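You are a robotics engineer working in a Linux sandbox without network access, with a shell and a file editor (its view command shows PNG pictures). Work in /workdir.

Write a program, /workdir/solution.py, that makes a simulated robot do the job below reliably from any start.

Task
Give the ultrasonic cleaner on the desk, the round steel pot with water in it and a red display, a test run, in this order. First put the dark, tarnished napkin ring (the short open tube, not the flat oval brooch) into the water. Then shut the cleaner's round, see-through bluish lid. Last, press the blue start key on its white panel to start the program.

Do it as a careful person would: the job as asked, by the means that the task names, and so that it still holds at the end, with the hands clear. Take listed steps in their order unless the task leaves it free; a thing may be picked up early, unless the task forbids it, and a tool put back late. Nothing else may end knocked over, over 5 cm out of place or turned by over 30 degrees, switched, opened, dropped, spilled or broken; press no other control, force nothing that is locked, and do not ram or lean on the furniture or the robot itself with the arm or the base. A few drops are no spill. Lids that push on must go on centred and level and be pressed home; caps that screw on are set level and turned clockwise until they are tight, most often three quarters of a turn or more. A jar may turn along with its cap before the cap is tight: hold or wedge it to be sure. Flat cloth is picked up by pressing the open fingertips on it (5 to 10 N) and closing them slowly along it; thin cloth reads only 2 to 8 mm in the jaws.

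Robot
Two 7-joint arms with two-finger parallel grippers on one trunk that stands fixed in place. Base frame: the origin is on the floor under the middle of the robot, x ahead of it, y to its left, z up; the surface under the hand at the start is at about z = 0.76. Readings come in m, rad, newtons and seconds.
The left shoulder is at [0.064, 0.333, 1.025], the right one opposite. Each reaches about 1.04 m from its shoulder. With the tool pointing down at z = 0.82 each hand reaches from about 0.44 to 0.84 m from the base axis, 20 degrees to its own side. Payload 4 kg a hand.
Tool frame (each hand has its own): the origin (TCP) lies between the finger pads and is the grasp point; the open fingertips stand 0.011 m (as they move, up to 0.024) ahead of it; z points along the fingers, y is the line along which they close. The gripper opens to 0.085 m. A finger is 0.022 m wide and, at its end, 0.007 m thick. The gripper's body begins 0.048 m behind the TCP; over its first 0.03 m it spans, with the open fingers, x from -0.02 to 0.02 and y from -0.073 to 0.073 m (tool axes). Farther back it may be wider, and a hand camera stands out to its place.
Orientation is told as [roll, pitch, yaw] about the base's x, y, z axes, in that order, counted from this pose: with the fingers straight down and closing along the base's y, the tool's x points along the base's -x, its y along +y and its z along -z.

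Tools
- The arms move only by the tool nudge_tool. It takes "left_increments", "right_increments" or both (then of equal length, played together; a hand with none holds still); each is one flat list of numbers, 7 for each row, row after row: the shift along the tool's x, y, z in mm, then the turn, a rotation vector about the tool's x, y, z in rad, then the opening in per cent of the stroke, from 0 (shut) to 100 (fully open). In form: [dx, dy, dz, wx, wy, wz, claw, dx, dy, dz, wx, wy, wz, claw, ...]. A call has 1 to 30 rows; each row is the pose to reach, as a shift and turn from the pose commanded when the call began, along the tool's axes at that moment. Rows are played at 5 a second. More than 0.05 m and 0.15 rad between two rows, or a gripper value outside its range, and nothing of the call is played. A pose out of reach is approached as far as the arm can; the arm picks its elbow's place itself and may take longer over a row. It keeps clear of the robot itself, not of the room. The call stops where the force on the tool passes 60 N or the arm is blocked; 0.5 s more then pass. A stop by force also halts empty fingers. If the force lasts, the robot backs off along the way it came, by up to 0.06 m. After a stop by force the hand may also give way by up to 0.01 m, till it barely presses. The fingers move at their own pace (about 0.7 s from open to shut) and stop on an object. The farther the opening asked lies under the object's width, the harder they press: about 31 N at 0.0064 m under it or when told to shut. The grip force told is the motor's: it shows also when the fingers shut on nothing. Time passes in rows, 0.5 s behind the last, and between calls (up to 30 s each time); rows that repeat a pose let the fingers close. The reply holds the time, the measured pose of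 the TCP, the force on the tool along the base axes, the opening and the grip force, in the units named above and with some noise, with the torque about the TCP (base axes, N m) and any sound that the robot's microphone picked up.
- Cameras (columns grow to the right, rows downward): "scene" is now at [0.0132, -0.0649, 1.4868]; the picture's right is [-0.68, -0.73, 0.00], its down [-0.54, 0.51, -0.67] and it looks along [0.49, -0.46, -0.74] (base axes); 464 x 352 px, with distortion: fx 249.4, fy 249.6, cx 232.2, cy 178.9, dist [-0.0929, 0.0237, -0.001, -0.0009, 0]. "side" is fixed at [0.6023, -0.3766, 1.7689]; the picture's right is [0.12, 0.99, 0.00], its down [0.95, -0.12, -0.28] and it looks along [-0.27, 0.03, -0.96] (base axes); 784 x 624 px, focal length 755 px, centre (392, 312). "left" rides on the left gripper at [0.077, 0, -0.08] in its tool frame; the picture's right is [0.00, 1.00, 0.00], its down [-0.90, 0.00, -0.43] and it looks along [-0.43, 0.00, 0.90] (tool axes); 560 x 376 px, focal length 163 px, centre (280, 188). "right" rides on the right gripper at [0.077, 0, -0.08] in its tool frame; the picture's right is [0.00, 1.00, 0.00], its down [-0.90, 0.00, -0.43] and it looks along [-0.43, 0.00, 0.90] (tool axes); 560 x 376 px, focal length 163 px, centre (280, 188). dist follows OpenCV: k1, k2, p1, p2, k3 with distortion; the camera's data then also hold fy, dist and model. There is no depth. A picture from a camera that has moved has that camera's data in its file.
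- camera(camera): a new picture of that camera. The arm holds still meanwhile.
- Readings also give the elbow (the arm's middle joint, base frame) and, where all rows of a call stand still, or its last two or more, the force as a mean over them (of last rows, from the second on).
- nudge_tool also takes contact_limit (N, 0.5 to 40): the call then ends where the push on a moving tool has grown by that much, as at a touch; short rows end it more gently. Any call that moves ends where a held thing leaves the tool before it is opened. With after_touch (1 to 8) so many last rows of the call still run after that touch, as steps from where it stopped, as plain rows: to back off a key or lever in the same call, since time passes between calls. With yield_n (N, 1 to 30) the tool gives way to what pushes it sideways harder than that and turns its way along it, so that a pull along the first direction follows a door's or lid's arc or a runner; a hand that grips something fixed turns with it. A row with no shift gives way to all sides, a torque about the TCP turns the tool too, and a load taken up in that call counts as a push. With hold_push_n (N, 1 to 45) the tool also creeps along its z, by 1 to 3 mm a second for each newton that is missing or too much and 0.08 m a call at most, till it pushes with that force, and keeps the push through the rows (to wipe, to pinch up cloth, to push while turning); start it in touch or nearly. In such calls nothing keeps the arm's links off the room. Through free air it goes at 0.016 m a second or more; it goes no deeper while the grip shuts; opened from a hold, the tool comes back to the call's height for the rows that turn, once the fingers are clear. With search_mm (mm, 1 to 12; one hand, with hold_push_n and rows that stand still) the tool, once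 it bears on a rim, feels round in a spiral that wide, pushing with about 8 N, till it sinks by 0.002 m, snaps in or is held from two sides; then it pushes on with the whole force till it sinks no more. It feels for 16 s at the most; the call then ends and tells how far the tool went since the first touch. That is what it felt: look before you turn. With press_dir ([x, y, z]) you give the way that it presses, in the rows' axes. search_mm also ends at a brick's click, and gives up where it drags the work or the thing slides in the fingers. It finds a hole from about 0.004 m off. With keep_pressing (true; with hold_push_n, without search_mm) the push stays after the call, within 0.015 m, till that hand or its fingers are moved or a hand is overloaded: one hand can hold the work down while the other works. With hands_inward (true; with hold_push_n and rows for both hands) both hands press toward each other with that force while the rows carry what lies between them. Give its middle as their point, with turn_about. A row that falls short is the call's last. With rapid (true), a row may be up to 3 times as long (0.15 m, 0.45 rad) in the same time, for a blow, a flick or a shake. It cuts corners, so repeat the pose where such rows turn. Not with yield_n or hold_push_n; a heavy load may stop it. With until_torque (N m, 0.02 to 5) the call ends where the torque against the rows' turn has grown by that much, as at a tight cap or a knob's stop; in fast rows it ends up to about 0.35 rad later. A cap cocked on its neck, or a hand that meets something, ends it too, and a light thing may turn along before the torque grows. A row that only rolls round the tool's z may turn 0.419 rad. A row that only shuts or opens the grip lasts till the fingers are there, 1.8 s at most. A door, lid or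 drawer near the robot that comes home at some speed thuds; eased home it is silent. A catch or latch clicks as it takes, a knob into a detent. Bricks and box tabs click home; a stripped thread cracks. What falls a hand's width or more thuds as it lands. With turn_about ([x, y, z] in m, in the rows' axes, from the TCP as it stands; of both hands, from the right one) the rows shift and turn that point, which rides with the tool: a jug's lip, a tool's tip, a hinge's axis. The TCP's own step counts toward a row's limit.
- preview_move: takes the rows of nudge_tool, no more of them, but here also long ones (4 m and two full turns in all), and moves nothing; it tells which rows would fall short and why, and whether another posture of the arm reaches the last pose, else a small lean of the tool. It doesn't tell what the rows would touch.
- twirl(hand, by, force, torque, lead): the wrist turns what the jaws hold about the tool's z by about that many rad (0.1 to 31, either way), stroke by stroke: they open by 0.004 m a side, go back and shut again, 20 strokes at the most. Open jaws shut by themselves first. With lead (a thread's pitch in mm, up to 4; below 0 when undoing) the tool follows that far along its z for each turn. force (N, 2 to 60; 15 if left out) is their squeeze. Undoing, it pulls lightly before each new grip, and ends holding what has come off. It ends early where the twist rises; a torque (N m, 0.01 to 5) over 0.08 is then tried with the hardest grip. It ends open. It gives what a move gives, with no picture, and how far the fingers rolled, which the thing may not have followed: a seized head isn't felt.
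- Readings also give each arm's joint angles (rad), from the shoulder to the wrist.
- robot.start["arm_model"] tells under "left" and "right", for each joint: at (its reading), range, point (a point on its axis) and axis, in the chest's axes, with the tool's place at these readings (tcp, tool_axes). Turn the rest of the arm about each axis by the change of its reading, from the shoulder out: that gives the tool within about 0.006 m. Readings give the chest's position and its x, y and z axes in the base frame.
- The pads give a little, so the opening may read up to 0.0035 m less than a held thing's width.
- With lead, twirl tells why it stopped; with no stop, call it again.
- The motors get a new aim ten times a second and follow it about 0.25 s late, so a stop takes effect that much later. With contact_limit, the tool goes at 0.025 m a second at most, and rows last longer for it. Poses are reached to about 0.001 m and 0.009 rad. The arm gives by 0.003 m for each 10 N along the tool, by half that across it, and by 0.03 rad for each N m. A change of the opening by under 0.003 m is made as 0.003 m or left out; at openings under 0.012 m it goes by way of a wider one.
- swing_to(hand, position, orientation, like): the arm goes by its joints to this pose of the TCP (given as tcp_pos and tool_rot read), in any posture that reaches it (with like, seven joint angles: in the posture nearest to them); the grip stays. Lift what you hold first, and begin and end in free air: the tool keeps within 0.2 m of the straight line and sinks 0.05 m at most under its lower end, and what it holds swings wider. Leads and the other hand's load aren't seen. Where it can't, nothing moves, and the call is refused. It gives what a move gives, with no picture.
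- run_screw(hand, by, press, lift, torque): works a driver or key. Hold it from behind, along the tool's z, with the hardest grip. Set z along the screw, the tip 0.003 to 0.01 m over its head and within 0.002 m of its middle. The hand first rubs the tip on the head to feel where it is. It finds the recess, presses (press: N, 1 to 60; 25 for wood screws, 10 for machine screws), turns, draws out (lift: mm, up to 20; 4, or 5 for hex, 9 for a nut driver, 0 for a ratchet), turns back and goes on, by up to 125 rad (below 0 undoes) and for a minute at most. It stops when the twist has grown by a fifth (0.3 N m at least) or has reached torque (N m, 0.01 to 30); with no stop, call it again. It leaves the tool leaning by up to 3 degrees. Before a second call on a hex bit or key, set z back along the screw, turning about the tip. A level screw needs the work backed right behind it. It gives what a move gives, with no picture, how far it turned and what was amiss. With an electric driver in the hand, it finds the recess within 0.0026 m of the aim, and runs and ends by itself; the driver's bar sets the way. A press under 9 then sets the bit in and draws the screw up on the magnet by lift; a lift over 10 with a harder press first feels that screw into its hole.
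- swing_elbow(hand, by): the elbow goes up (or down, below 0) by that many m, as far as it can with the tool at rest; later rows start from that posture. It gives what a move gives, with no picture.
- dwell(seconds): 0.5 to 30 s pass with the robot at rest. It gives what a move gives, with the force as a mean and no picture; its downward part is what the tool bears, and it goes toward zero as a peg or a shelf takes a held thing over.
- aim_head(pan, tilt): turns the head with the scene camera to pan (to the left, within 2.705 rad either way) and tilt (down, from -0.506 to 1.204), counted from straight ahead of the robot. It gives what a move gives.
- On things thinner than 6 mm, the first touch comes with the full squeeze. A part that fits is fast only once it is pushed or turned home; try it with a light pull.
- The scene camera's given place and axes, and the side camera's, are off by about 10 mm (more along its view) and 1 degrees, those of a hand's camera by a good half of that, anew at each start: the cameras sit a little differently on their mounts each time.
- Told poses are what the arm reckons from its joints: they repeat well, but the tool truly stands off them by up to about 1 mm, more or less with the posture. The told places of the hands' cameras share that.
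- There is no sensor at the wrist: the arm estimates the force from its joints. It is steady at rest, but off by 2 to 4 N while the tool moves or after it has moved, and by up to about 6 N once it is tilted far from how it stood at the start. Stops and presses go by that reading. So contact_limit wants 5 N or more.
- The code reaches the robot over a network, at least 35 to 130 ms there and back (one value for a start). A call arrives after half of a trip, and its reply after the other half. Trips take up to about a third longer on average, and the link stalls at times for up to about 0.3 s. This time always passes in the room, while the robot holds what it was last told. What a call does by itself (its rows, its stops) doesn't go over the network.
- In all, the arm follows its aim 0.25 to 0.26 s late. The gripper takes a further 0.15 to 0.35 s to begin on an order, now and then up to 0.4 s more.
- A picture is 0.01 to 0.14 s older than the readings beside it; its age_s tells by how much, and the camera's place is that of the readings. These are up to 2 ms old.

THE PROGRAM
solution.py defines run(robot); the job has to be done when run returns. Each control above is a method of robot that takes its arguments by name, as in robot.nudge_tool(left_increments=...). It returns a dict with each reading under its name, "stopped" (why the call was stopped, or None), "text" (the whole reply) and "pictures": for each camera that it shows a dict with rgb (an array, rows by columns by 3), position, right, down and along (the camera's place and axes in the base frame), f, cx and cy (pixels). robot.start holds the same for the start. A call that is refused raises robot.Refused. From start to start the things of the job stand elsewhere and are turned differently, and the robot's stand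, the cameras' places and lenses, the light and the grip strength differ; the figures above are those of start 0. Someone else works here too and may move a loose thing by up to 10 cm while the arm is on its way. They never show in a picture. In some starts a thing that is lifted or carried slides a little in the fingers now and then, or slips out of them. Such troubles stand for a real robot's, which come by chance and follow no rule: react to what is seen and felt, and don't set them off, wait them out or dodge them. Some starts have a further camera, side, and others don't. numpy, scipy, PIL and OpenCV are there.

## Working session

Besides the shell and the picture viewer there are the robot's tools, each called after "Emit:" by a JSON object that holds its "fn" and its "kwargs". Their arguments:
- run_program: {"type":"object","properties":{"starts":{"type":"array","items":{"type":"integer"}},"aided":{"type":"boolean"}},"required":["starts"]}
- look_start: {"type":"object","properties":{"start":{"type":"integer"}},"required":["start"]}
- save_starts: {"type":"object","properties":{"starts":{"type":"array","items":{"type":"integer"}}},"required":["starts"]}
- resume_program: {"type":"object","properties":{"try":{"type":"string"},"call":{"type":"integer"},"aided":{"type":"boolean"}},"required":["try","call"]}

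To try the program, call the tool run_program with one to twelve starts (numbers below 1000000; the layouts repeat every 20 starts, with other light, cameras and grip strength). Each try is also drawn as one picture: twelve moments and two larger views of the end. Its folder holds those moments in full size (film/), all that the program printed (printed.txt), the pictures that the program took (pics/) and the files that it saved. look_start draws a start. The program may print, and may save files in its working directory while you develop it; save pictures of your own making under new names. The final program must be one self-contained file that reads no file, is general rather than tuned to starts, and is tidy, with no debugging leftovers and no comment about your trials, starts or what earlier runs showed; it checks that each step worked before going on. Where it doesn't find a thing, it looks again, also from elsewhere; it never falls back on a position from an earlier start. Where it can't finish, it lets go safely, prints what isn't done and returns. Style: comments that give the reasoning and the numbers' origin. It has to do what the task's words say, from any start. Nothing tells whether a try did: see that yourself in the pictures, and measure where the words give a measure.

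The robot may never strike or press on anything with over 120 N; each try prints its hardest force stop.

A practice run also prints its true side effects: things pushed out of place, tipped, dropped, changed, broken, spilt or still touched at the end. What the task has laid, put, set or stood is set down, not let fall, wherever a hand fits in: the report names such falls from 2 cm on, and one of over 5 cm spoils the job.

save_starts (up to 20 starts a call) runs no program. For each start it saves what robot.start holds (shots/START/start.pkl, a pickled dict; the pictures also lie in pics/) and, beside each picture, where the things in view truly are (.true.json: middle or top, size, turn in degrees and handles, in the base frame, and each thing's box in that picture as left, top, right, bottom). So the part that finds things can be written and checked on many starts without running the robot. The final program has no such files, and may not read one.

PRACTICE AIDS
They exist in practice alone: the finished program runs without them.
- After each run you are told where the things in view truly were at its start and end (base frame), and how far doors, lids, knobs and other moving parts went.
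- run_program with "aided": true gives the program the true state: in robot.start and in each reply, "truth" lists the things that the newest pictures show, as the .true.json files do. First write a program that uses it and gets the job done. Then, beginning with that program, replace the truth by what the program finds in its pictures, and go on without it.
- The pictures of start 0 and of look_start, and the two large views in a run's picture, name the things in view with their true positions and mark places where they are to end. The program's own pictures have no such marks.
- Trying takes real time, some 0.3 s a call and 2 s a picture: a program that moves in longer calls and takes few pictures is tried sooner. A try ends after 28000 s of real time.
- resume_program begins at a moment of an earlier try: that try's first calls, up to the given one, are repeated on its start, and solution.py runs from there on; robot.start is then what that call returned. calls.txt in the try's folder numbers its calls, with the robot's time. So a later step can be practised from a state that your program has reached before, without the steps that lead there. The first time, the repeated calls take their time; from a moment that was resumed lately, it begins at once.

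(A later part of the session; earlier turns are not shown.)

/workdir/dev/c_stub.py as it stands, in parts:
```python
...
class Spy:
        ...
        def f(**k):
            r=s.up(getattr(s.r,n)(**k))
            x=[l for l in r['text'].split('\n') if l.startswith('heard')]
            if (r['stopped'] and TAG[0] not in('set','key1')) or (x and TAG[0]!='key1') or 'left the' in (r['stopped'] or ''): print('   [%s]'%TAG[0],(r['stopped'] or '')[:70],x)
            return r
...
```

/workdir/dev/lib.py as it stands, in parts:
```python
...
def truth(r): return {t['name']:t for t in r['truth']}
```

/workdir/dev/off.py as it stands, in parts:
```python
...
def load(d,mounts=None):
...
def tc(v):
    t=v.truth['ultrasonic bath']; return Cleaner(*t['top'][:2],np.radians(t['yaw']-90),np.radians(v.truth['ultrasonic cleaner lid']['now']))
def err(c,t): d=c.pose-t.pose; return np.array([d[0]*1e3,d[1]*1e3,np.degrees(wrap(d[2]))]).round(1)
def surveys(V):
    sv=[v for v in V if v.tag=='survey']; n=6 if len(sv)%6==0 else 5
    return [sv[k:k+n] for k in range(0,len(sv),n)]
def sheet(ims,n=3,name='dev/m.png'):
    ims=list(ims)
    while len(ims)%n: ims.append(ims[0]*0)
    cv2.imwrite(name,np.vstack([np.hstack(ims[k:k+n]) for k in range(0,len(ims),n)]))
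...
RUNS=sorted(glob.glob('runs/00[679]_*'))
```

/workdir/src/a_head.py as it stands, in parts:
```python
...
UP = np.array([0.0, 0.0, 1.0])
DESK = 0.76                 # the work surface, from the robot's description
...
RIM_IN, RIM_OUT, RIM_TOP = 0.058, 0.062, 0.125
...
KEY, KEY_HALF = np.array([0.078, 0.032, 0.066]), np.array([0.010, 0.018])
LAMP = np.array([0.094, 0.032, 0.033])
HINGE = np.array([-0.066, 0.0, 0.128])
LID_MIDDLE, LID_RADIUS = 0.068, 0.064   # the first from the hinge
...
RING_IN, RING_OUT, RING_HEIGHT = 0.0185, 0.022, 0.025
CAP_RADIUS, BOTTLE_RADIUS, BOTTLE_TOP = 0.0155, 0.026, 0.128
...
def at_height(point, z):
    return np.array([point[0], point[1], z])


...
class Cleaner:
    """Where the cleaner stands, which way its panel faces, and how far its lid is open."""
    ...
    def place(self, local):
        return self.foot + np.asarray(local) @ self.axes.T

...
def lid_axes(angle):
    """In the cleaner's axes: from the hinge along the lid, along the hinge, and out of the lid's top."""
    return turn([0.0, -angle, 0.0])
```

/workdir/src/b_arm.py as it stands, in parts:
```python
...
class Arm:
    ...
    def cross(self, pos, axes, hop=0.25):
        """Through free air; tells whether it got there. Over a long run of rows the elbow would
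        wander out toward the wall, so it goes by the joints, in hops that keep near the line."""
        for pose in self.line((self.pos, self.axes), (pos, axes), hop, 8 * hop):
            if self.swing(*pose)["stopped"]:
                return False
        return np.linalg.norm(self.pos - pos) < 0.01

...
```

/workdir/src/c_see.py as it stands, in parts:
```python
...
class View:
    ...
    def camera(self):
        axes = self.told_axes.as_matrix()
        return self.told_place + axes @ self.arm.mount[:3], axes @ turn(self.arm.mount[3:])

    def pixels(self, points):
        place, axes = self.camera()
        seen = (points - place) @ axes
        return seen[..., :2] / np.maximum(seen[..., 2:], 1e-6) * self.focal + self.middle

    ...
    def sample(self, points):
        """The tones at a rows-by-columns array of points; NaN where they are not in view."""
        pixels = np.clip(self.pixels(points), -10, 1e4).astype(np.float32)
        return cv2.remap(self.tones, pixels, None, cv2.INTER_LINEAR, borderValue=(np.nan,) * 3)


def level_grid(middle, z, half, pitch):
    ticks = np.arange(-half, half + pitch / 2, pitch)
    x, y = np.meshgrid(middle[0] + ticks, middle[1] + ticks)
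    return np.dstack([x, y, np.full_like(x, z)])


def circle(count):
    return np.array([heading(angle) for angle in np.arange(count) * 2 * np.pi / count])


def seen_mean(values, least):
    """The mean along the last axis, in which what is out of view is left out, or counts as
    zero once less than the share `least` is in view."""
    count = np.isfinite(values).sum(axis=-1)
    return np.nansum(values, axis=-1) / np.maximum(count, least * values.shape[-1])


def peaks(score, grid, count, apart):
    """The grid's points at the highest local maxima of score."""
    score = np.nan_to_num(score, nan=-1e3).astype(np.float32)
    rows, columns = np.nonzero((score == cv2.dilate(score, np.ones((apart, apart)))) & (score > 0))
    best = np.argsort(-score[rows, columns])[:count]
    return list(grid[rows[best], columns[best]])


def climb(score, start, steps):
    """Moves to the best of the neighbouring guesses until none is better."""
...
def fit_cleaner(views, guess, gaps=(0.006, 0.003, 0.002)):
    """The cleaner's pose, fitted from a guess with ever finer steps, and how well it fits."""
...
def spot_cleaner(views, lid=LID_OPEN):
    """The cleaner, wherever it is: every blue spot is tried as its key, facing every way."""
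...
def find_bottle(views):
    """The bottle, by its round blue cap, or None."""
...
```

```bash
cd /workdir && cat > dev/lm.py <<'E'
def unit(v): return v/np.linalg.norm(v,axis=-1,keepdims=True)
def tube(middle, axis, radius, length):
    one = unit(np.cross(axis, [0.6, 0.7, 0.4]))
    ways = circle(24)[:, :2] @ np.array([one, np.cross(axis, one)])
    return np.concatenate([middle + radius * ways + end * length / 2 * axis for end in (1, -1)])
def across(view, point):
    sight = unit(point - view.camera()[0]); one = unit(np.cross(sight, view.camera()[1][:, 1]))
    return np.array([one, np.cross(sight, one)])
def silhouette(view, cloud, count=32):
    eye, middle = view.camera()[0], cloud.mean(axis=0)
    plane = across(view, middle); sight = middle - eye
    flat = (cloud - eye) @ plane.T * (sight @ sight / ((cloud - eye) @ sight))[:, None]
    hull = cv2.convexHull(flat.astype(np.float32), clockwise=False)[:, 0]
    sides = np.roll(hull, -1, axis=0) - hull
    ends = np.cumsum(np.linalg.norm(sides, axis=1))
    along = (np.arange(count) + 0.5) / count * ends[-1]
    which = np.searchsorted(ends, along); ways = unit(sides[which])
    points = hull[which] + sides[which] - ways * (ends[which] - along)[:, None]
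    return middle + points @ plane, (ways[:, ::-1] * [1, -1]) @ plane
def steps(view, outline, gap, shifts):
    points, ways = outline
    return view.sample(shifts[:, None] + points - gap * ways) - view.sample(shifts[:, None] + points + gap * ways)
def parts(cl, bottle):
    key = cl.place(KEY + np.array(list(itertools.product((-1, 1), (-1, 1), (-1, 0)))) * [*KEY_HALF, 0.006])
    along, _, off = (cl.axes @ lid_axes(cl.lid)).T
    return dict(key=key, lid=tube(cl.place(HINGE) + LID_MIDDLE * along + LOFF*off, off, LID_RADIUS, 0.004), cap=tube(bottle + (BOTTLE_TOP - 0.0075) * UP, UP, CAP_RADIUS, 0.015),
                rim=tube(cl.place(RIM_TOP*UP),UP,0.06,0.0))
LOFF=0.0
def sight(view,name,cloud,gaps):
    mid=cloud.mean(0); plane=across(view,mid); o=silhouette(view,cloud); px=np.linalg.norm(mid-view.camera()[0])/view.focal
    sh=np.zeros(2)
    for g in gaps:
        g*=px
        def score(s):
            if name=='rim':
                w=unit(cloud[:24]-mid); w=circle(48); p=mid+0.06*w; g2=g+0.001
                d=np.tanh(steps(view,(p+g2*w,w),g2,s@plane)[...,LIGHT]/0.6)+np.tanh(steps(view,(p-g2*w,-w),g2,s@plane)[...,LIGHT]/0.6)
                return seen_mean(d/2,0.8)
            return seen_mean(np.tanh(steps(view,o,g,s@plane)[...,BLUE]/0.6),0.8)
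        for st in (g/2,g/8): sh,sc=climb(score,sh,st)
    return view.pixels(mid+sh@plane),sc
def calib2(arm,views,cl,bottle,use=('key','lid','cap','rim'),verbose=False):
    x=np.r_[arm.mount,cl.pose,bottle[:2],0,0,0]
    def centres(x):
        c={k:v.mean(0) for k,v in parts(Cleaner(*x[6:9]),at_height(x[9:11],DESK)).items()}
        c['lid']=c['lid']+x[11:14]
        return c
    for gaps in ((3,1.5),(2,1),(1,)):
        P=parts(Cleaner(*x[6:9]),at_height(x[9:11],DESK)); P['lid']=P['lid']+x[11:14]
        obs=[(v,k,*sight(v,k,P[k],gaps)) for v in views for k in use]
        obs=[o for o in obs if o[3]>0.2]
        def res(x):
            arm.mount=x[:6]; c=centres(x)
            return np.concatenate([0.3*x[:6]/np.repeat([0.005,0.008],3),0.3*x[11:14]/0.003]+[v.pixels(c[k])-p for v,k,p,s in obs])
        x=least_squares(res,x,loss='cauchy',f_scale=0.5*gaps[-1],x_scale=0.01).x; r=res(x)[9:].reshape(-1,2)
    if verbose:
        for k in use: print('      ',k,' '.join('%.1f,%.1f(%.2f)'%(*rr,o[3]) for o,rr in zip(obs,r) if o[1]==k))
    return Cleaner(*x[6:9]),at_height(x[9:11],DESK),len(obs),np.median(np.linalg.norm(r,axis=1)),x[11:14]
E
cat > dev/t8.py <<'E'
exec(open('dev/off.py').read()); exec(open('dev/lm.py').read())
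M={}
for d in RUNS:
    V,arms=load(d); c,sc=spot_cleaner(V[:2]); print(d[5:])
    for sv in surveys(V):
        a=sv[0].arm; a.mount=np.zeros(6); t0=time.time(); c0,_=fit_cleaner(sv,c,(0.007,)); b,sb=find_bottle(sv)
        c1,b1,n,r,lo=calib2(a,sv,c0,b,verbose=d.endswith('009_start8')); T=tc(sv[-1])
        print('   ',sv[0].hand[0],(a.mount*1e3).round(1),'err',err(c1,T),'bottle',((b1-sv[-1].truth['silver cleaner bottle']['centre'])[:2]*1e3).round(),n,'%.2f'%r,'lid',(lo@T.axes*1e3).round(1),'%.1f'%(time.time()-t0))
        M[d,sv[0].hand]=a.mount
pickle.dump(M,open('dev/mounts.pkl','wb'))
E
python3 dev/t8.py
```

```text
006_start1
    r [-4.8  4.3 11.8 -8.5  0.8  1. ] err [1.1 1.2 1.1] bottle [-1.  2.] 20 0.19 lid [-0.9  5.2 -1.6] 0.6
    r [-4.5  6.4 12.2 -0.   1.1 -3.7] err [1.3 1.2 0.8] bottle [-1.  1.] 20 0.31 lid [-1.5  4.  -2.4] 0.5
006_start12
    l [-5.1  6.1 -6.1  2.8 -3.6 -3.1] err [1.9 0.9 1.4] bottle [-0. -1.] 20 0.31 lid [2.9 5.8 0.3] 0.5
    r [  2.5   3.5  -6.7 -11.5  -7.4   5.8] err [1.1 1.1 1. ] bottle [-1.  0.] 20 0.26 lid [-0.6  5.1 -2.8] 0.5
006_start15
    l [ -0.3   5.9 -14.8  -4.8   5.3   3.6] err [0.8 1.2 1.7] bottle [ 1. -2.] 20 0.20 lid [-1.2  3.7 -2.5] 0.4
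    r [-10.3   5.3   2.2   8.9   8.5   6.1] err [0.5 1.3 1.2] bottle [-0.  0.] 20 0.29 lid [-0.2  5.  -2.4] 0.4
007_start10
    r [  2.7  -0.2  -1.5   2.3 -13.2  10.6] err [0.2 0.2 0.4] bottle [-0.  2.] 20 0.22 lid [-1.2  4.1 -4.4] 0.4
    r [ 0.8 -0.6 -2.6  1.  -3.1 -2.6] err [ 0.9 -0.   1.3] bottle [-1.  0.] 18 0.29 lid [-1.3  4.2 -5.1] 0.4
007_start11
    r [-3.4  0.4  2.4 -0.1 -3.5 -1.7] err [0.6 0.7 1.6] bottle [-1. -1.] 20 0.43 lid [-1.5  4.6 -5.2] 0.4
    r [-4.5  1.8  2.   4.2 -1.2  3.2] err [0.2 0.4 1.5] bottle [-2. -0.] 20 0.25 lid [-1.4  4.3 -3. ] 0.4
007_start14
    r [ 0.7 -0.3  1.6 -2.  -6.1  0.5] err [1.8 0.6 1.6] bottle [ 0. -3.] 20 0.27 lid [-2.9  3.8 -5.1] 0.4
    r [-1.8 -1.7  1.5 -6.5 -5.4 25.5] err [ 0.6 -0.6  0.4] bottle [-2. -0.] 20 0.24 lid [-0.9  5.  -4.4] 0.4
007_start18
    r [-1.6 -3.   9.   3.  -1.8 -1.7] err [ 2.3 -0.4  1.2] bottle [ 0. -2.] 20 0.35 lid [-3.5  4.4 -9.1] 0.4
    r [-2.7 -1.7  9.6  6.9 -1.3  6.8] err [ 1.9 -0.8  0.5] bottle [-1. -0.] 20 0.34 lid [-1.5  3.8 -2.6] 0.6
007_start6
    l [-4.9 -5.3  3.4  1.3  4.7 -3.7] err [ 1.2 -0.6  1.8] bottle [-1. -3.] 20 0.45 lid [-0.5  5.2 -1.6] 0.4
    r [-3.7 -1.   6.3 -5.3 -3.   3.5] err [0.5 0.6 1.5] bottle [-1. -1.] 20 0.25 lid [-2.3  4.5 -3.2] 0.5
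007_start7
    r [  4.7  -4.2  -1.1   8.9 -13.8   2.5] err [ 1.3 -0.1  0.4] bottle [0. 2.] 20 0.32 lid [-1.6  4.8 -5.1] 0.4
    r [  4.1  -4.6  -1.    7.5 -10.3   0.4] err [ 1.5 -0.1  0.8] bottle [0. 2.] 20 0.32 lid [-1.5  4.7 -5.6] 0.4
007_start8
    l [-1.7  2.6  2.1 12.6  1.6 -1.7] err [1.6 0.8 1.4] bottle [-1. -1.] 20 0.29 lid [-0.8  5.  -0.7] 0.4
    r [  0.5   3.    0.6  -0.8 -14.6   8.6] err [0.9 0.8 1.1] bottle [-1. -0.] 20 0.25 lid [ 0.1  4.7 -1.1] 0.3
007_start9
    r [-1.2  2.9  7.9 10.2 -4.2  1.4] err [ 2.1 -0.6  0.9] bottle [ 0. -0.] 20 0.32 lid [-1.9  4.7 -3.3] 0.6
    r [  1.6   0.8   8.2   5.1 -14.2   2.8] err [ 2.  -0.3  0.9] bottle [ 0. -0.] 20 0.50 lid [-3.8  5.7 -9.5] 0.5
009_start12
    l [-2.8  3.2 -5.5 -4.5 -7.9 -9.3] err [2.1 0.2 1.4] bottle [ 0. -1.] 24 0.54 lid [-1.3  4.3 -3.9] 0.6
    r [ 1.1  2.9 -3.6 -6.9 -2.5 -3.4] err [1.9 2.5 1.2] bottle [2. 2.] 24 0.40 lid [ 0.8  4.2 -3.2] 0.5
    r [ 0.3  3.5 -4.3 -6.5 -0.6  1.4] err [1.7 2.1 1.4] bottle [2. 2.] 24 0.34 lid [ 0.2  5.  -2.9] 0.6
009_start6
    l [-3.4 -4.8  4.4  3.9 -2.8  3. ] err [ 0.3 -0.8  1.5] bottle [-2. -2.] 24 0.44 lid [-0.7  6.2 -3.5] 0.6
    r [-5.5 -0.8 10.   0.3  1.8  5.7] err [0.2 1.4 1.2] bottle [1. 0.] 24 0.36 lid [ 0.4  3.8 -2.6] 0.7
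    r [-6.5 -1.3 10.3 -0.3  5.   5.4] err [0.5 1.6 1.3] bottle [1. 1.] 24 0.46 lid [ 0.8  3.7 -2.4] 0.5
009_start7
    r [  4.1  -4.6  -0.5   8.4 -10.  -11.7] err [1.9 0.5 1.4] bottle [-1. -2.] 20 0.48 lid [-3.4  2.1 -5.7] 0.6
    r [  4.3  -5.4  -2.6   4.3 -11.5  -9.2] err [1.4 0.4 1.3] bottle [-2. -1.] 23 0.44 lid [ 0.4  4.9 -3.9] 0.6
009_start8
       key -0.2,0.0(0.59) 0.0,0.1(0.53) -0.3,-0.5(0.52) -0.2,0.1(0.48) -0.3,0.3(0.49) 0.2,-0.0(0.52)
       lid 0.4,-3.7(0.43) 0.7,-1.6(0.52) 0.4,-0.3(0.58) -0.1,0.0(0.53) -1.5,-0.2(0.55) 2.8,-0.0(0.34)
       cap -0.5,0.0(0.53) -1.4,-0.1(0.82) -0.5,0.0(0.78) -1.8,0.6(0.79) 0.2,0.5(0.64) 0.1,0.1(0.84)
       rim -0.3,-0.1(0.58) -0.3,-0.6(0.71) 0.5,-0.5(0.55) -0.0,-0.1(0.61) 0.2,0.7(0.68) 0.4,0.3(0.47)
    l [ 1.6  1.6  3.  11.3 -7.7 -3.2] err [1.2 0.2 0.9] bottle [-1.  0.] 24 0.52 lid [ 0.2  4.9 -3.2] 0.7
       key 0.0,0.5(0.53) -0.4,0.3(0.62) -0.6,-0.1(0.63) 0.0,-0.1(0.53) -0.2,0.2(0.52) 0.8,-0.3(0.34)
       lid -1.8,0.3(0.29) -0.0,0.2(0.72) 0.2,-0.1(0.59) 0.3,0.1(0.66) -0.0,0.3(0.70) 0.2,-1.4(0.40)
       cap -0.1,-0.1(0.85) -1.3,0.4(0.84) -1.4,-0.3(0.84) -0.7,-0.3(0.75) 0.3,0.2(0.80) 0.3,-0.7(0.76)
       rim 0.1,0.0(0.69) -0.1,-0.2(0.72) 0.0,-0.2(0.70) -0.1,-0.0(0.60) 0.6,0.3(0.73) 0.1,-0.3(0.72)
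    r [-0.7  2.6  4.3  2.1 -7.6 -3.2] err [1.2 1.9 1.7] bottle [2. 0.] 24 0.37 lid [ 0.5  3.9 -2.5] 0.5
       key -0.0,0.3(0.52) -0.4,0.2(0.63) -0.6,-0.1(0.62) 0.2,-0.0(0.54) -0.2,0.1(0.51) 0.8,0.1(0.33)
       lid -2.3,1.0(0.32) 0.0,-0.0(0.69) 0.1,-0.1(0.59) 0.5,0.1(0.64) -0.3,0.2(0.68) 0.2,-0.2(0.38)
       cap -0.1,0.0(0.86) -1.4,0.3(0.85) -1.4,-0.2(0.84) -0.5,-0.0(0.75) 0.4,-0.0(0.79) 0.3,-0.5(0.76)
       rim 0.1,-0.2(0.67) -0.3,-0.1(0.72) -0.2,-0.1(0.70) 0.1,-0.0(0.58) 0.7,0.1(0.72) 0.1,-0.2(0.70)
    r [-0.5  2.4  3.4  1.3 -8.8 -2.4] err [1.4 1.9 1.7] bottle [1. 0.] 24 0.33 lid [ 0.5  4.2 -1.8] 0.5
009_start9
    r [-2.2  2.7  7.9  8.4  0.3 -8.6] err [ 1.8 -0.   2.2] bottle [-2. -4.] 20 0.46 lid [-3.8  5.7 -6.2] 0.7
    r [-3.  -1.   5.7 -3.2 -2.2  2.2] err [1.4 0.7 1.9] bottle [-2. -0.] 23 0.38 lid [-1.1  7.7 -4.2] 0.6
```

```bash
cd /workdir && cat > dev/rg.py <<'E'
def ring_parts(view, middle, axis, gap, shifts):
    points, ways = silhouette(view, tube(middle, axis, RING_OUT, RING_HEIGHT))
    edge = steps(view, (points + (gap-0.002)/2 * ways, ways), (gap+0.002)/2, shifts)
    outer = seen_mean(np.tanh(np.maximum(edge[..., OLIVE], -edge[..., BLUE]) / 0.4), 0.6)
    facing = axis @ unit(view.camera()[0] - middle)
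    ways = tube(np.zeros(3), axis, 1.0, 0.0)[:24]
    end = middle + np.sign(facing) * RING_HEIGHT / 2 * axis
    rim, bore = (RING_IN + RING_OUT) / 2, RING_IN - gap
    edge = steps(view, (end + (rim + bore) / 2 * ways, -ways), (rim - bore) / 2, shifts)
    inner = seen_mean(np.tanh(edge[..., LIGHT] / 0.5), 0.6)
    return outer, inner, abs(facing)
def ring_score(views, middle, axis, gap, shifts):
    t=0;w=0
    for v in views:
        o,i,f=ring_parts(v,middle,axis,gap,shifts); t=t+o+f*i; w+=1+f
    return t/w
def fit_upright(views,middle,gaps=(0.005,0.002)):
    for gap in gaps:
        for step in (gap/2,gap/6):
            s,sc=climb(lambda s:ring_score(views,middle,UP,gap,np.column_stack([s,np.zeros(len(s))])),np.zeros(2),step); middle=middle+[*s,0]
    return middle,sc
def dark_spots(view,count):
    grid=level_grid(view.camera()[0],DESK+RING_HEIGHT/2,0.45,0.004); t=view.sample(grid); ok=np.isfinite(t[...,:1]).astype(np.float32); t=np.nan_to_num(t)
    bl=lambda s:cv2.GaussianBlur(t,(0,0),s)/np.maximum(cv2.GaussianBlur(ok,(0,0),s),1e-3)[...,None]
    spot=(bl(3)-bl(7))*ok
    return peaks(-spot[...,LIGHT],grid,count,9),peaks(spot[...,OLIVE],grid,count,9),peaks(spot[...,OLIVE]-spot[...,LIGHT]-0.5*spot[...,BLUE],grid,count,9)
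E
cat > dev/t9.py <<'E'
exec(open('dev/off.py').read()); exec(open('dev/lm.py').read()); exec(open('dev/rg.py').read())
M=pickle.load(open('dev/mounts.pkl','rb'))
for d in RUNS:
    V,arms=load(d,M); print(d[5:]); out=[]
    for v in V:
        if v.tag in('ring','hover','hover2'):
            c=np.array(v.truth['napkin ring']['centre']); c[2]=DESK+RING_HEIGHT/2
            m,sc=fit_upright([v],c+[0.003,-0.003,0]); o,i,f=ring_parts(v,m,UP,0.002,np.zeros((1,3)))
            out.append('%s %s %.2f/%.2f'%(v.tag,((m-c)[:2]*1e3).round(1),o[0],i[0]))
    if out: print('   ',' | '.join(out))
    out=[]
    for v in V:
        if v.tag in('ring','survey') and 'napkin ring' in v.truth and v.truth['napkin ring']['centre'][2]<0.8:
            c=np.array(v.truth['napkin ring']['centre'])
            if not np.isfinite(v.sample(c[None,None])).all(): continue
            sp=dark_spots(v,30); rk=[next((k for k,p in enumerate(s) if np.linalg.norm((p-c)[:2])<0.012),-1) for s in sp]
            fits=[fit_upright([v],p,(0.005,)) for p in sp[2][:12]+sp[1][:12]]
            tr=max([s for m,s in fits if np.linalg.norm((m-c)[:2])<0.012],default=0); fa=max([s for m,s in fits if np.linalg.norm((m-c)[:2])>=0.02],default=0)
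            out.append('%s %.2f/%.2f'%(','.join(map(str,rk)),tr,fa))
    print('    ',' | '.join(out))
E
time python3 dev/t9.py
```

```text
006_start1
    ring [1.7 1. ] 0.19/0.81 | hover [ 1.8 -1.7] 0.37/0.89
     13,17,16 0.00/0.38 | 9,-1,10 0.62/0.37 | 7,4,4 0.63/0.38 | 12,-1,10 0.62/0.38 | 2,-1,0 0.65/0.33 | 0,-1,0 0.69/0.34
006_start12
    ring [1.7 2. ] 0.21/0.73 | hover [  1.5 -12.7] 0.06/0.16 | ring [1.8 1.3] 0.25/0.73 | hover [0.2 1. ] 0.36/0.93 | ring [  4.3 -14.8] 0.07/0.68 | hover [  3.2 -13.8] 0.22/0.77
     0,17,0 0.63/0.35 | 0,-1,0 0.65/0.41 | 0,12,0 0.66/0.36 | 3,12,3 0.60/0.44 | -1,-1,-1 0.00/0.44 | 3,14,5 0.64/0.32 | 6,16,4 0.65/0.33 | -1,-1,-1 0.00/0.35 | -1,-1,-1 0.00/0.40 | 16,27,16 0.00/0.41 | 22,-1,24 0.00/0.33 | 25,23,24 0.00/0.35 | 2,-1,2 0.64/0.49
006_start15
    ring [1.7 0.7] 0.26/0.91 | hover [-0.2  0.3] 0.52/0.95
     0,-1,0 0.71/0.36 | 0,-1,0 0.62/0.59 | 0,-1,0 0.74/0.34 | -1,-1,-1 0.64/0.42 | 0,-1,2 0.71/0.40
007_start10
    ring [1.2 0. ] 0.24/0.91 | hover [-0.3 -1. ] 0.43/0.85 | hover2 [ 0. -1.] 0.49/0.91
     4,-1,0 0.66/0.36 | 0,-1,2 0.68/0.37 | -1,-1,-1 0.57/0.40 | 0,-1,0 0.69/0.32
007_start11
    ring [-0.3  0. ] 0.21/0.92 | hover [-0.5 -0.5] 0.41/0.90 | hover2 [ 0.  -0.2] 0.47/0.91
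     2,-1,1 0.62/0.36 | 8,-1,5 0.63/0.37 | 3,4,1 0.65/0.34 | -1,-1,-1 0.58/0.34 | 0,-1,0 0.68/0.31
007_start14
    ring [-0.7  1.2] 0.23/0.65 | hover [-0.3  0.7] 0.38/0.78 | hover2 [-1.5  1.2] 0.43/0.84
     1,-1,1 0.60/0.37 | -1,-1,-1 0.64/0.36 | -1,-1,-1 0.66/0.31 | 2,-1,1 0.60/0.35 | -1,0,-1 0.52/0.30 | 0,-1,2 0.65/0.38
007_start18
    ring [ 1.7 -0.2] 0.22/0.90 | hover [0.5 0.7] 0.44/0.83 | hover2 [ 0.3 -3. ] 0.46/0.78 | ring [2.5 0.2] 0.35/0.91 | hover [ 2.2 -0.2] 0.39/0.96 | hover2 [ 1.3 -0.7] 0.47/0.97
     -1,-1,-1 0.68/0.37 | 3,-1,2 0.71/0.41 | -1,-1,-1 0.58/0.31 | 4,-1,6 0.65/0.34 | 1,-1,5 0.68/0.33
007_start6
    ring [ 0.3 -0.2] 0.20/0.67 | hover [-1.5 -2. ] 0.36/0.83 | hover2 [-0.8 -1.8] 0.44/0.88
     0,10,0 0.63/0.34 | 0,10,0 0.67/0.39 | 1,-1,0 0.67/0.34 | 1,-1,0 0.62/0.42 | 1,5,0 0.61/0.46 | 4,12,7 0.64/0.37
007_start7
    ring [1.8 0.3] 0.19/0.86 | hover [ 0.5 -0.2] 0.40/0.86 | hover2 [ 0.5 -0.3] 0.45/0.86 | ring [ 0.5 -1. ] 0.28/0.82 | hover [ 0.8 -0.8] 0.40/0.82 | hover2 [ 0.5 -0.8] 0.44/0.84
     3,7,1 0.65/0.42 | 5,-1,6 0.57/0.41 | 0,-1,2 0.66/0.40 | -1,-1,-1 0.54/0.35 | 0,-1,0 0.68/0.35 | 0,-1,1 0.68/0.32
007_start8
    ring [1.3 0. ] 0.18/0.79 | hover [1.  0.8] 0.41/0.82 | hover2 [0.5 0.5] 0.45/0.81
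     0,-1,0 0.66/0.33 | 0,-1,-1 0.68/0.57 | 0,-1,-1 0.00/0.38 | 2,4,-1 0.64/0.46 | 0,3,0 0.61/0.45 | 3,18,5 0.66/0.45
007_start9
    ring [1.3 1.7] 0.25/0.75 | hover [ 1.2 -1.5] 0.42/0.73 | hover2 [ 0.7 -1.7] 0.48/0.83 | ring [0.8 1.8] 0.23/0.67 | hover [ 0.7 -1. ] 0.43/0.74 | hover2 [ 0.8 -2.2] 0.47/0.82
     -1,-1,-1 0.65/0.49 | 2,6,0 0.66/0.38 | 0,-1,2 0.68/0.39 | 0,-1,0 0.62/0.40 | -1,4,-1 0.56/0.33 | 0,17,1 0.69/0.46 | 6,7,7 0.66/0.45
009_start12
     -1,-1,-1 0.57/0.35 | 1,-1,1 0.66/0.41 | 0,-1,2 0.64/0.38 | 0,2,0 0.62/0.33 | 0,19,0 0.64/0.37 | 0,-1,0 0.28/0.40 | -1,-1,-1 0.31/0.36 | 0,18,0 0.67/0.42 | -1,2,-1 0.69/0.35 | -1,5,-1 0.59/0.45 | 3,-1,-1 0.65/0.40 | -1,-1,-1 0.00/0.34 | -1,-1,-1 0.31/0.34 | -1,11,-1 0.69/0.44 | -1,2,-1 0.69/0.36 | 0,5,0 0.58/0.44 | 1,-1,-1 0.65/0.40 | -1,-1,-1 0.00/0.50
009_start6
     0,8,0 0.61/0.34 | 2,-1,1 0.67/0.45 | 1,6,1 0.67/0.46 | 0,2,0 0.61/0.39 | 0,9,0 0.69/0.36 | 0,6,-1 0.64/0.46 | 2,9,1 0.72/0.36 | 0,-1,0 0.73/0.45 | 0,-1,0 0.75/0.31 | -1,5,-1 0.67/0.41 | 3,-1,2 0.71/0.39 | 0,6,0 0.71/0.33 | 1,8,1 0.72/0.42 | 0,-1,0 0.73/0.41 | 0,-1,0 0.75/0.31 | -1,-1,-1 0.66/0.44 | 3,-1,2 0.71/0.36 | 0,-1,0 0.71/0.37
009_start7
     1,-1,1 0.64/0.53 | -1,-1,-1 0.62/0.41 | -1,3,-1 0.51/0.44 | 2,-1,0 0.64/0.39 | 1,-1,1 0.63/0.46 | -1,4,-1 0.61/0.43 | -1,2,-1 0.52/0.47
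009_start8
     0,6,0 0.61/0.36 | 3,-1,8 0.67/0.39 | 0,-1,2 0.72/0.36 | -1,3,-1 0.76/0.31 | -1,6,-1 0.64/0.38 | -1,-1,-1 0.59/0.40 | 0,-1,0 0.62/0.44 | 0,-1,0 0.71/0.39 | 0,-1,-1 0.83/0.34 | 0,-1,0 0.74/0.42 | 0,-1,0 0.64/0.35 | 0,4,-1 0.61/0.33 | 1,-1,0 0.62/0.32 | 0,-1,0 0.71/0.42 | 0,-1,-1 0.82/0.34 | -1,-1,-1 0.76/0.44 | 0,-1,0 0.65/0.38 | -1,-1,-1 0.62/0.32
009_start9
     1,5,2 0.60/0.49 | 0,-1,0 0.73/0.30 | 2,2,0 0.64/0.42 | -1,2,-1 0.54/0.41 | 11,4,7 0.52/0.36 | 1,5,4 0.61/0.55 | 0,-1,0 0.72/0.32 | 4,2,0 0.65/0.45 | -1,3,-1 0.55/0.41
real	0m12.808s
user	0m12.848s
sys	0m0.116s
```

```bash
cd /workdir && cat > dev/t10.py <<'E'
exec(open('dev/off.py').read()); exec(open('dev/lm.py').read())
M=pickle.load(open('dev/mounts.pkl','rb'))
ims=[]
for d in RUNS:
    V,arms=load(d,M)
    ks=[v for v in V if v.tag=='key0'][-1:]+[v for v in V if v.tag=='key1'][:1]
    for v in ks:
        cl=tc(v); s,h=np.meshgrid(np.arange(-0.065,0.065,0.0005),np.arange(0.07,0,-0.0005))
        px=v.pixels(cl.place(np.dstack([0*s+0.094,s,h]))).astype(np.float32)
        im=cv2.remap(v.rgb,px,None,cv2.INTER_LINEAR)[...,::-1].copy()
        cv2.circle(im,(int((LAMP[1]+.065)/.0005),int((.07-LAMP[2])/.0005)),14,(0,255,0),1)
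        cv2.putText(im,d[14:]+v.tag,(2,135),0,0.45,(0,255,255),1); ims.append(im)
sheet(ims,6)
E
python3 dev/t10.py
```

```text
(no output)
```

View /workdir/dev/m.png

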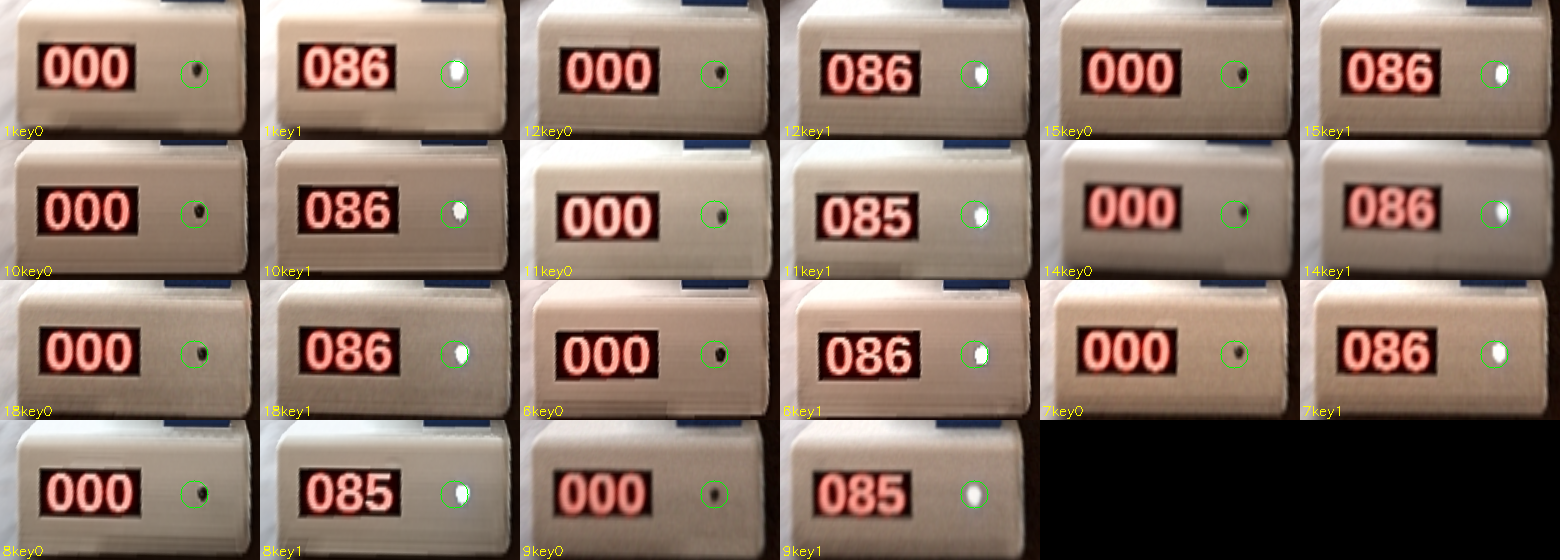

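```bash
cd /workdir && cat > dev/t11.py <<'E'
exec(open('dev/off.py').read()); exec(open('dev/lm.py').read()); exec(open('dev/rg.py').read())
M=pickle.load(open('dev/mounts.pkl','rb'))
obs=[];A=[]
for d in RUNS:
    V,arms=load(d,M)
    for h,a in arms.items():
        if (d,h) not in M: continue
        A.append((d,h,a))
        for v in V:
            if v.hand!=h or v.tag not in('survey','ring','hover','inpot'): continue
            cl=tc(v); b=at_height(v.truth['silver cleaner bottle']['centre'],DESK)
            for k,c in parts(cl,b).items():
                if not np.isfinite(v.sample(c[None])).all(): continue
                p,s=sight(v,k,c,(2,1))
                if s>0.3: obs.append((v,k,c.mean(0),cl.axes,p))
            t=v.truth.get('napkin ring')
            if t and t['tilt'] in(0,180) and t['centre'][2]<0.78 and v.tag!='inpot':
                c=at_height(t['centre'],DESK+0.0125); m,s=fit_upright([v],c)
                if s>0.45 and np.linalg.norm(m-c)<0.006: obs.append((v,'ring',c,cl.axes,v.pixels(m)))
names=['key','lid','cap','rim','ring']
def res(x):
    for i,(d,h,a) in enumerate(A): a.mount=x[16+6*i:22+6*i]
    r=[(v.pixels(c+ax@x[3*names.index(k):][:3])-v.middle)*(1+x[15])+v.middle-p for v,k,c,ax,p in obs]
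    return np.r_[np.concatenate(r),0.3*x[16:]/0.007,x[12:15]*1e3]
x=np.r_[np.zeros(16),np.concatenate([a.mount for _,_,a in A])]
x=least_squares(res,x,loss='cauchy',f_scale=0.5,x_scale=0.01,max_nfev=12).x
r=res(x)[:2*len(obs)].reshape(-1,2)
for i,k in enumerate(names): print(k,(x[3*i:3*i+3]*1e3).round(1),'med %.2f'%np.median([np.linalg.norm(e) for e,o in zip(r,obs) if o[1]==k]),sum(o[1]==k for o in obs))
print('f',x[15])
for d,h,a in A: print(d,h,(a.mount*1e3).round(1),((M[d,h]-a.mount)*1e3).round(1))
pickle.dump({(d,h):a.mount for d,h,a in A},open('dev/mounts_true.pkl','wb'))
E
time python3 dev/t11.py
```

```text
key [-1.2  0.3  1.2] med 0.38 199
lid [-0.9  0.5 -2.7] med 0.40 81
cap [-0.5 -1.1  3.2] med 0.56 196
rim [ 0.6 -1.4  0.6] med 0.39 206
ring [-0.1 -0.6  0.3] med 0.26 120
f -0.00440844689860977
runs/006_start1 right [-3.9  5.8 14.7 -3.5  1.5 -9.5] [-0.5  0.7 -2.5  3.5 -0.4  5.7]
runs/006_start12 left [-4.9  4.4 -2.9 -2.7 -1.8 -4.8] [-0.2  1.7 -3.2  5.6 -1.8  1.7]
runs/006_start12 right [ 2.1  4.5 -4.1 -8.2 -4.2 -2.3] [ 0.4 -1.  -2.7 -3.3 -3.2  8.1]
runs/006_start15 left [ -0.4   5.5 -12.6  -4.4   4.9   9. ] [ 0.1  0.3 -2.2 -0.4  0.4 -5.4]
runs/006_start15 right [-11.6   4.8   4.3   7.8  16.1  -0.1] [ 1.3  0.5 -2.1  1.1 -7.6  6.2]
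runs/007_start10 right [ 0.4 -1.5  0.3 -0.6 -2.  -2.8] [ 0.4  1.  -2.9  1.5 -1.1  0.2]
runs/007_start11 right [-4.5  1.7  5.7  7.   0.6  0. ] [ 0.   0.1 -3.7 -2.8 -1.8  3.2]
runs/007_start14 right [ -5.1  -5.1   4.6 -15.2   8.7  11.1] [  3.3   3.4  -3.1   8.7 -14.1  14.5]
runs/007_start18 right [-2.9 -2.  13.9  6.3 -1.  -4.7] [ 0.2  0.3 -4.2  0.6 -0.3 11.4]
runs/007_start6 left [-5.4 -4.6  9.5  5.4  2.5  3.2] [ 0.4 -0.7 -6.  -4.1  2.2 -7. ]
runs/007_start6 right [-6.   0.5 10.   2.7  4.3  4.7] [ 2.3 -1.5 -3.7 -8.1 -7.4 -1.2]
runs/007_start7 right [ 2.8 -5.4  2.   5.1 -5.2 -8.1] [ 1.3  0.8 -3.   2.5 -5.1  8.5]
runs/007_start8 left [-1.3  1.8  4.6  9.6  1.7 -3.9] [-0.4  0.8 -2.6  3.1 -0.1  2.2]
runs/007_start8 right [-0.8  3.3  4.   1.5 -8.5  2.6] [ 1.3 -0.3 -3.4 -2.3 -6.2  5.9]
runs/007_start9 right [-3.8 -0.2 10.6 -0.1  4.2  2. ] [  5.4   1.   -2.4   5.2 -18.4   0.8]
runs/009_start12 left [-2.7  4.6 -2.2 -0.8 -8.1 -8. ] [-0.1 -1.4 -3.3 -3.7  0.2 -1.3]
runs/009_start12 right [ 3.3  4.4 -5.7 -9.1 -8.2 -1.5] [-3.  -0.8  1.4  2.6  7.6  2.9]
runs/009_start6 left [-5.3 -3.1  9.8 11.5  4.  -1.4] [ 1.9 -1.7 -5.3 -7.6 -6.9  4.4]
runs/009_start6 right [-5.8 -0.1  9.2  0.1  3.   5.1] [-0.8 -1.3  1.1 -0.4  2.1  0.3]
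runs/009_start7 right [ 3.4 -5.3  0.9  5.  -7.2 -9. ] [ 0.8 -0.  -3.5 -0.7 -4.3 -0.2]
runs/009_start8 left [-0.1  1.8  5.4 11.6 -1.5 -6.4] [ 1.7 -0.2 -2.5 -0.4 -6.2  3.3]
runs/009_start8 right [  0.9   3.6   3.6   2.4 -13.7   1.9] [-1.4 -1.2 -0.2 -1.1  4.9 -4.3]
runs/009_start9 right [-4.2 -0.3 10.8  0.6  5.1  1.5] [ 1.2 -0.6 -5.1 -3.8 -7.3  0.7]
real	0m23.635s
user	0m24.300s
sys	0m0.668s
```

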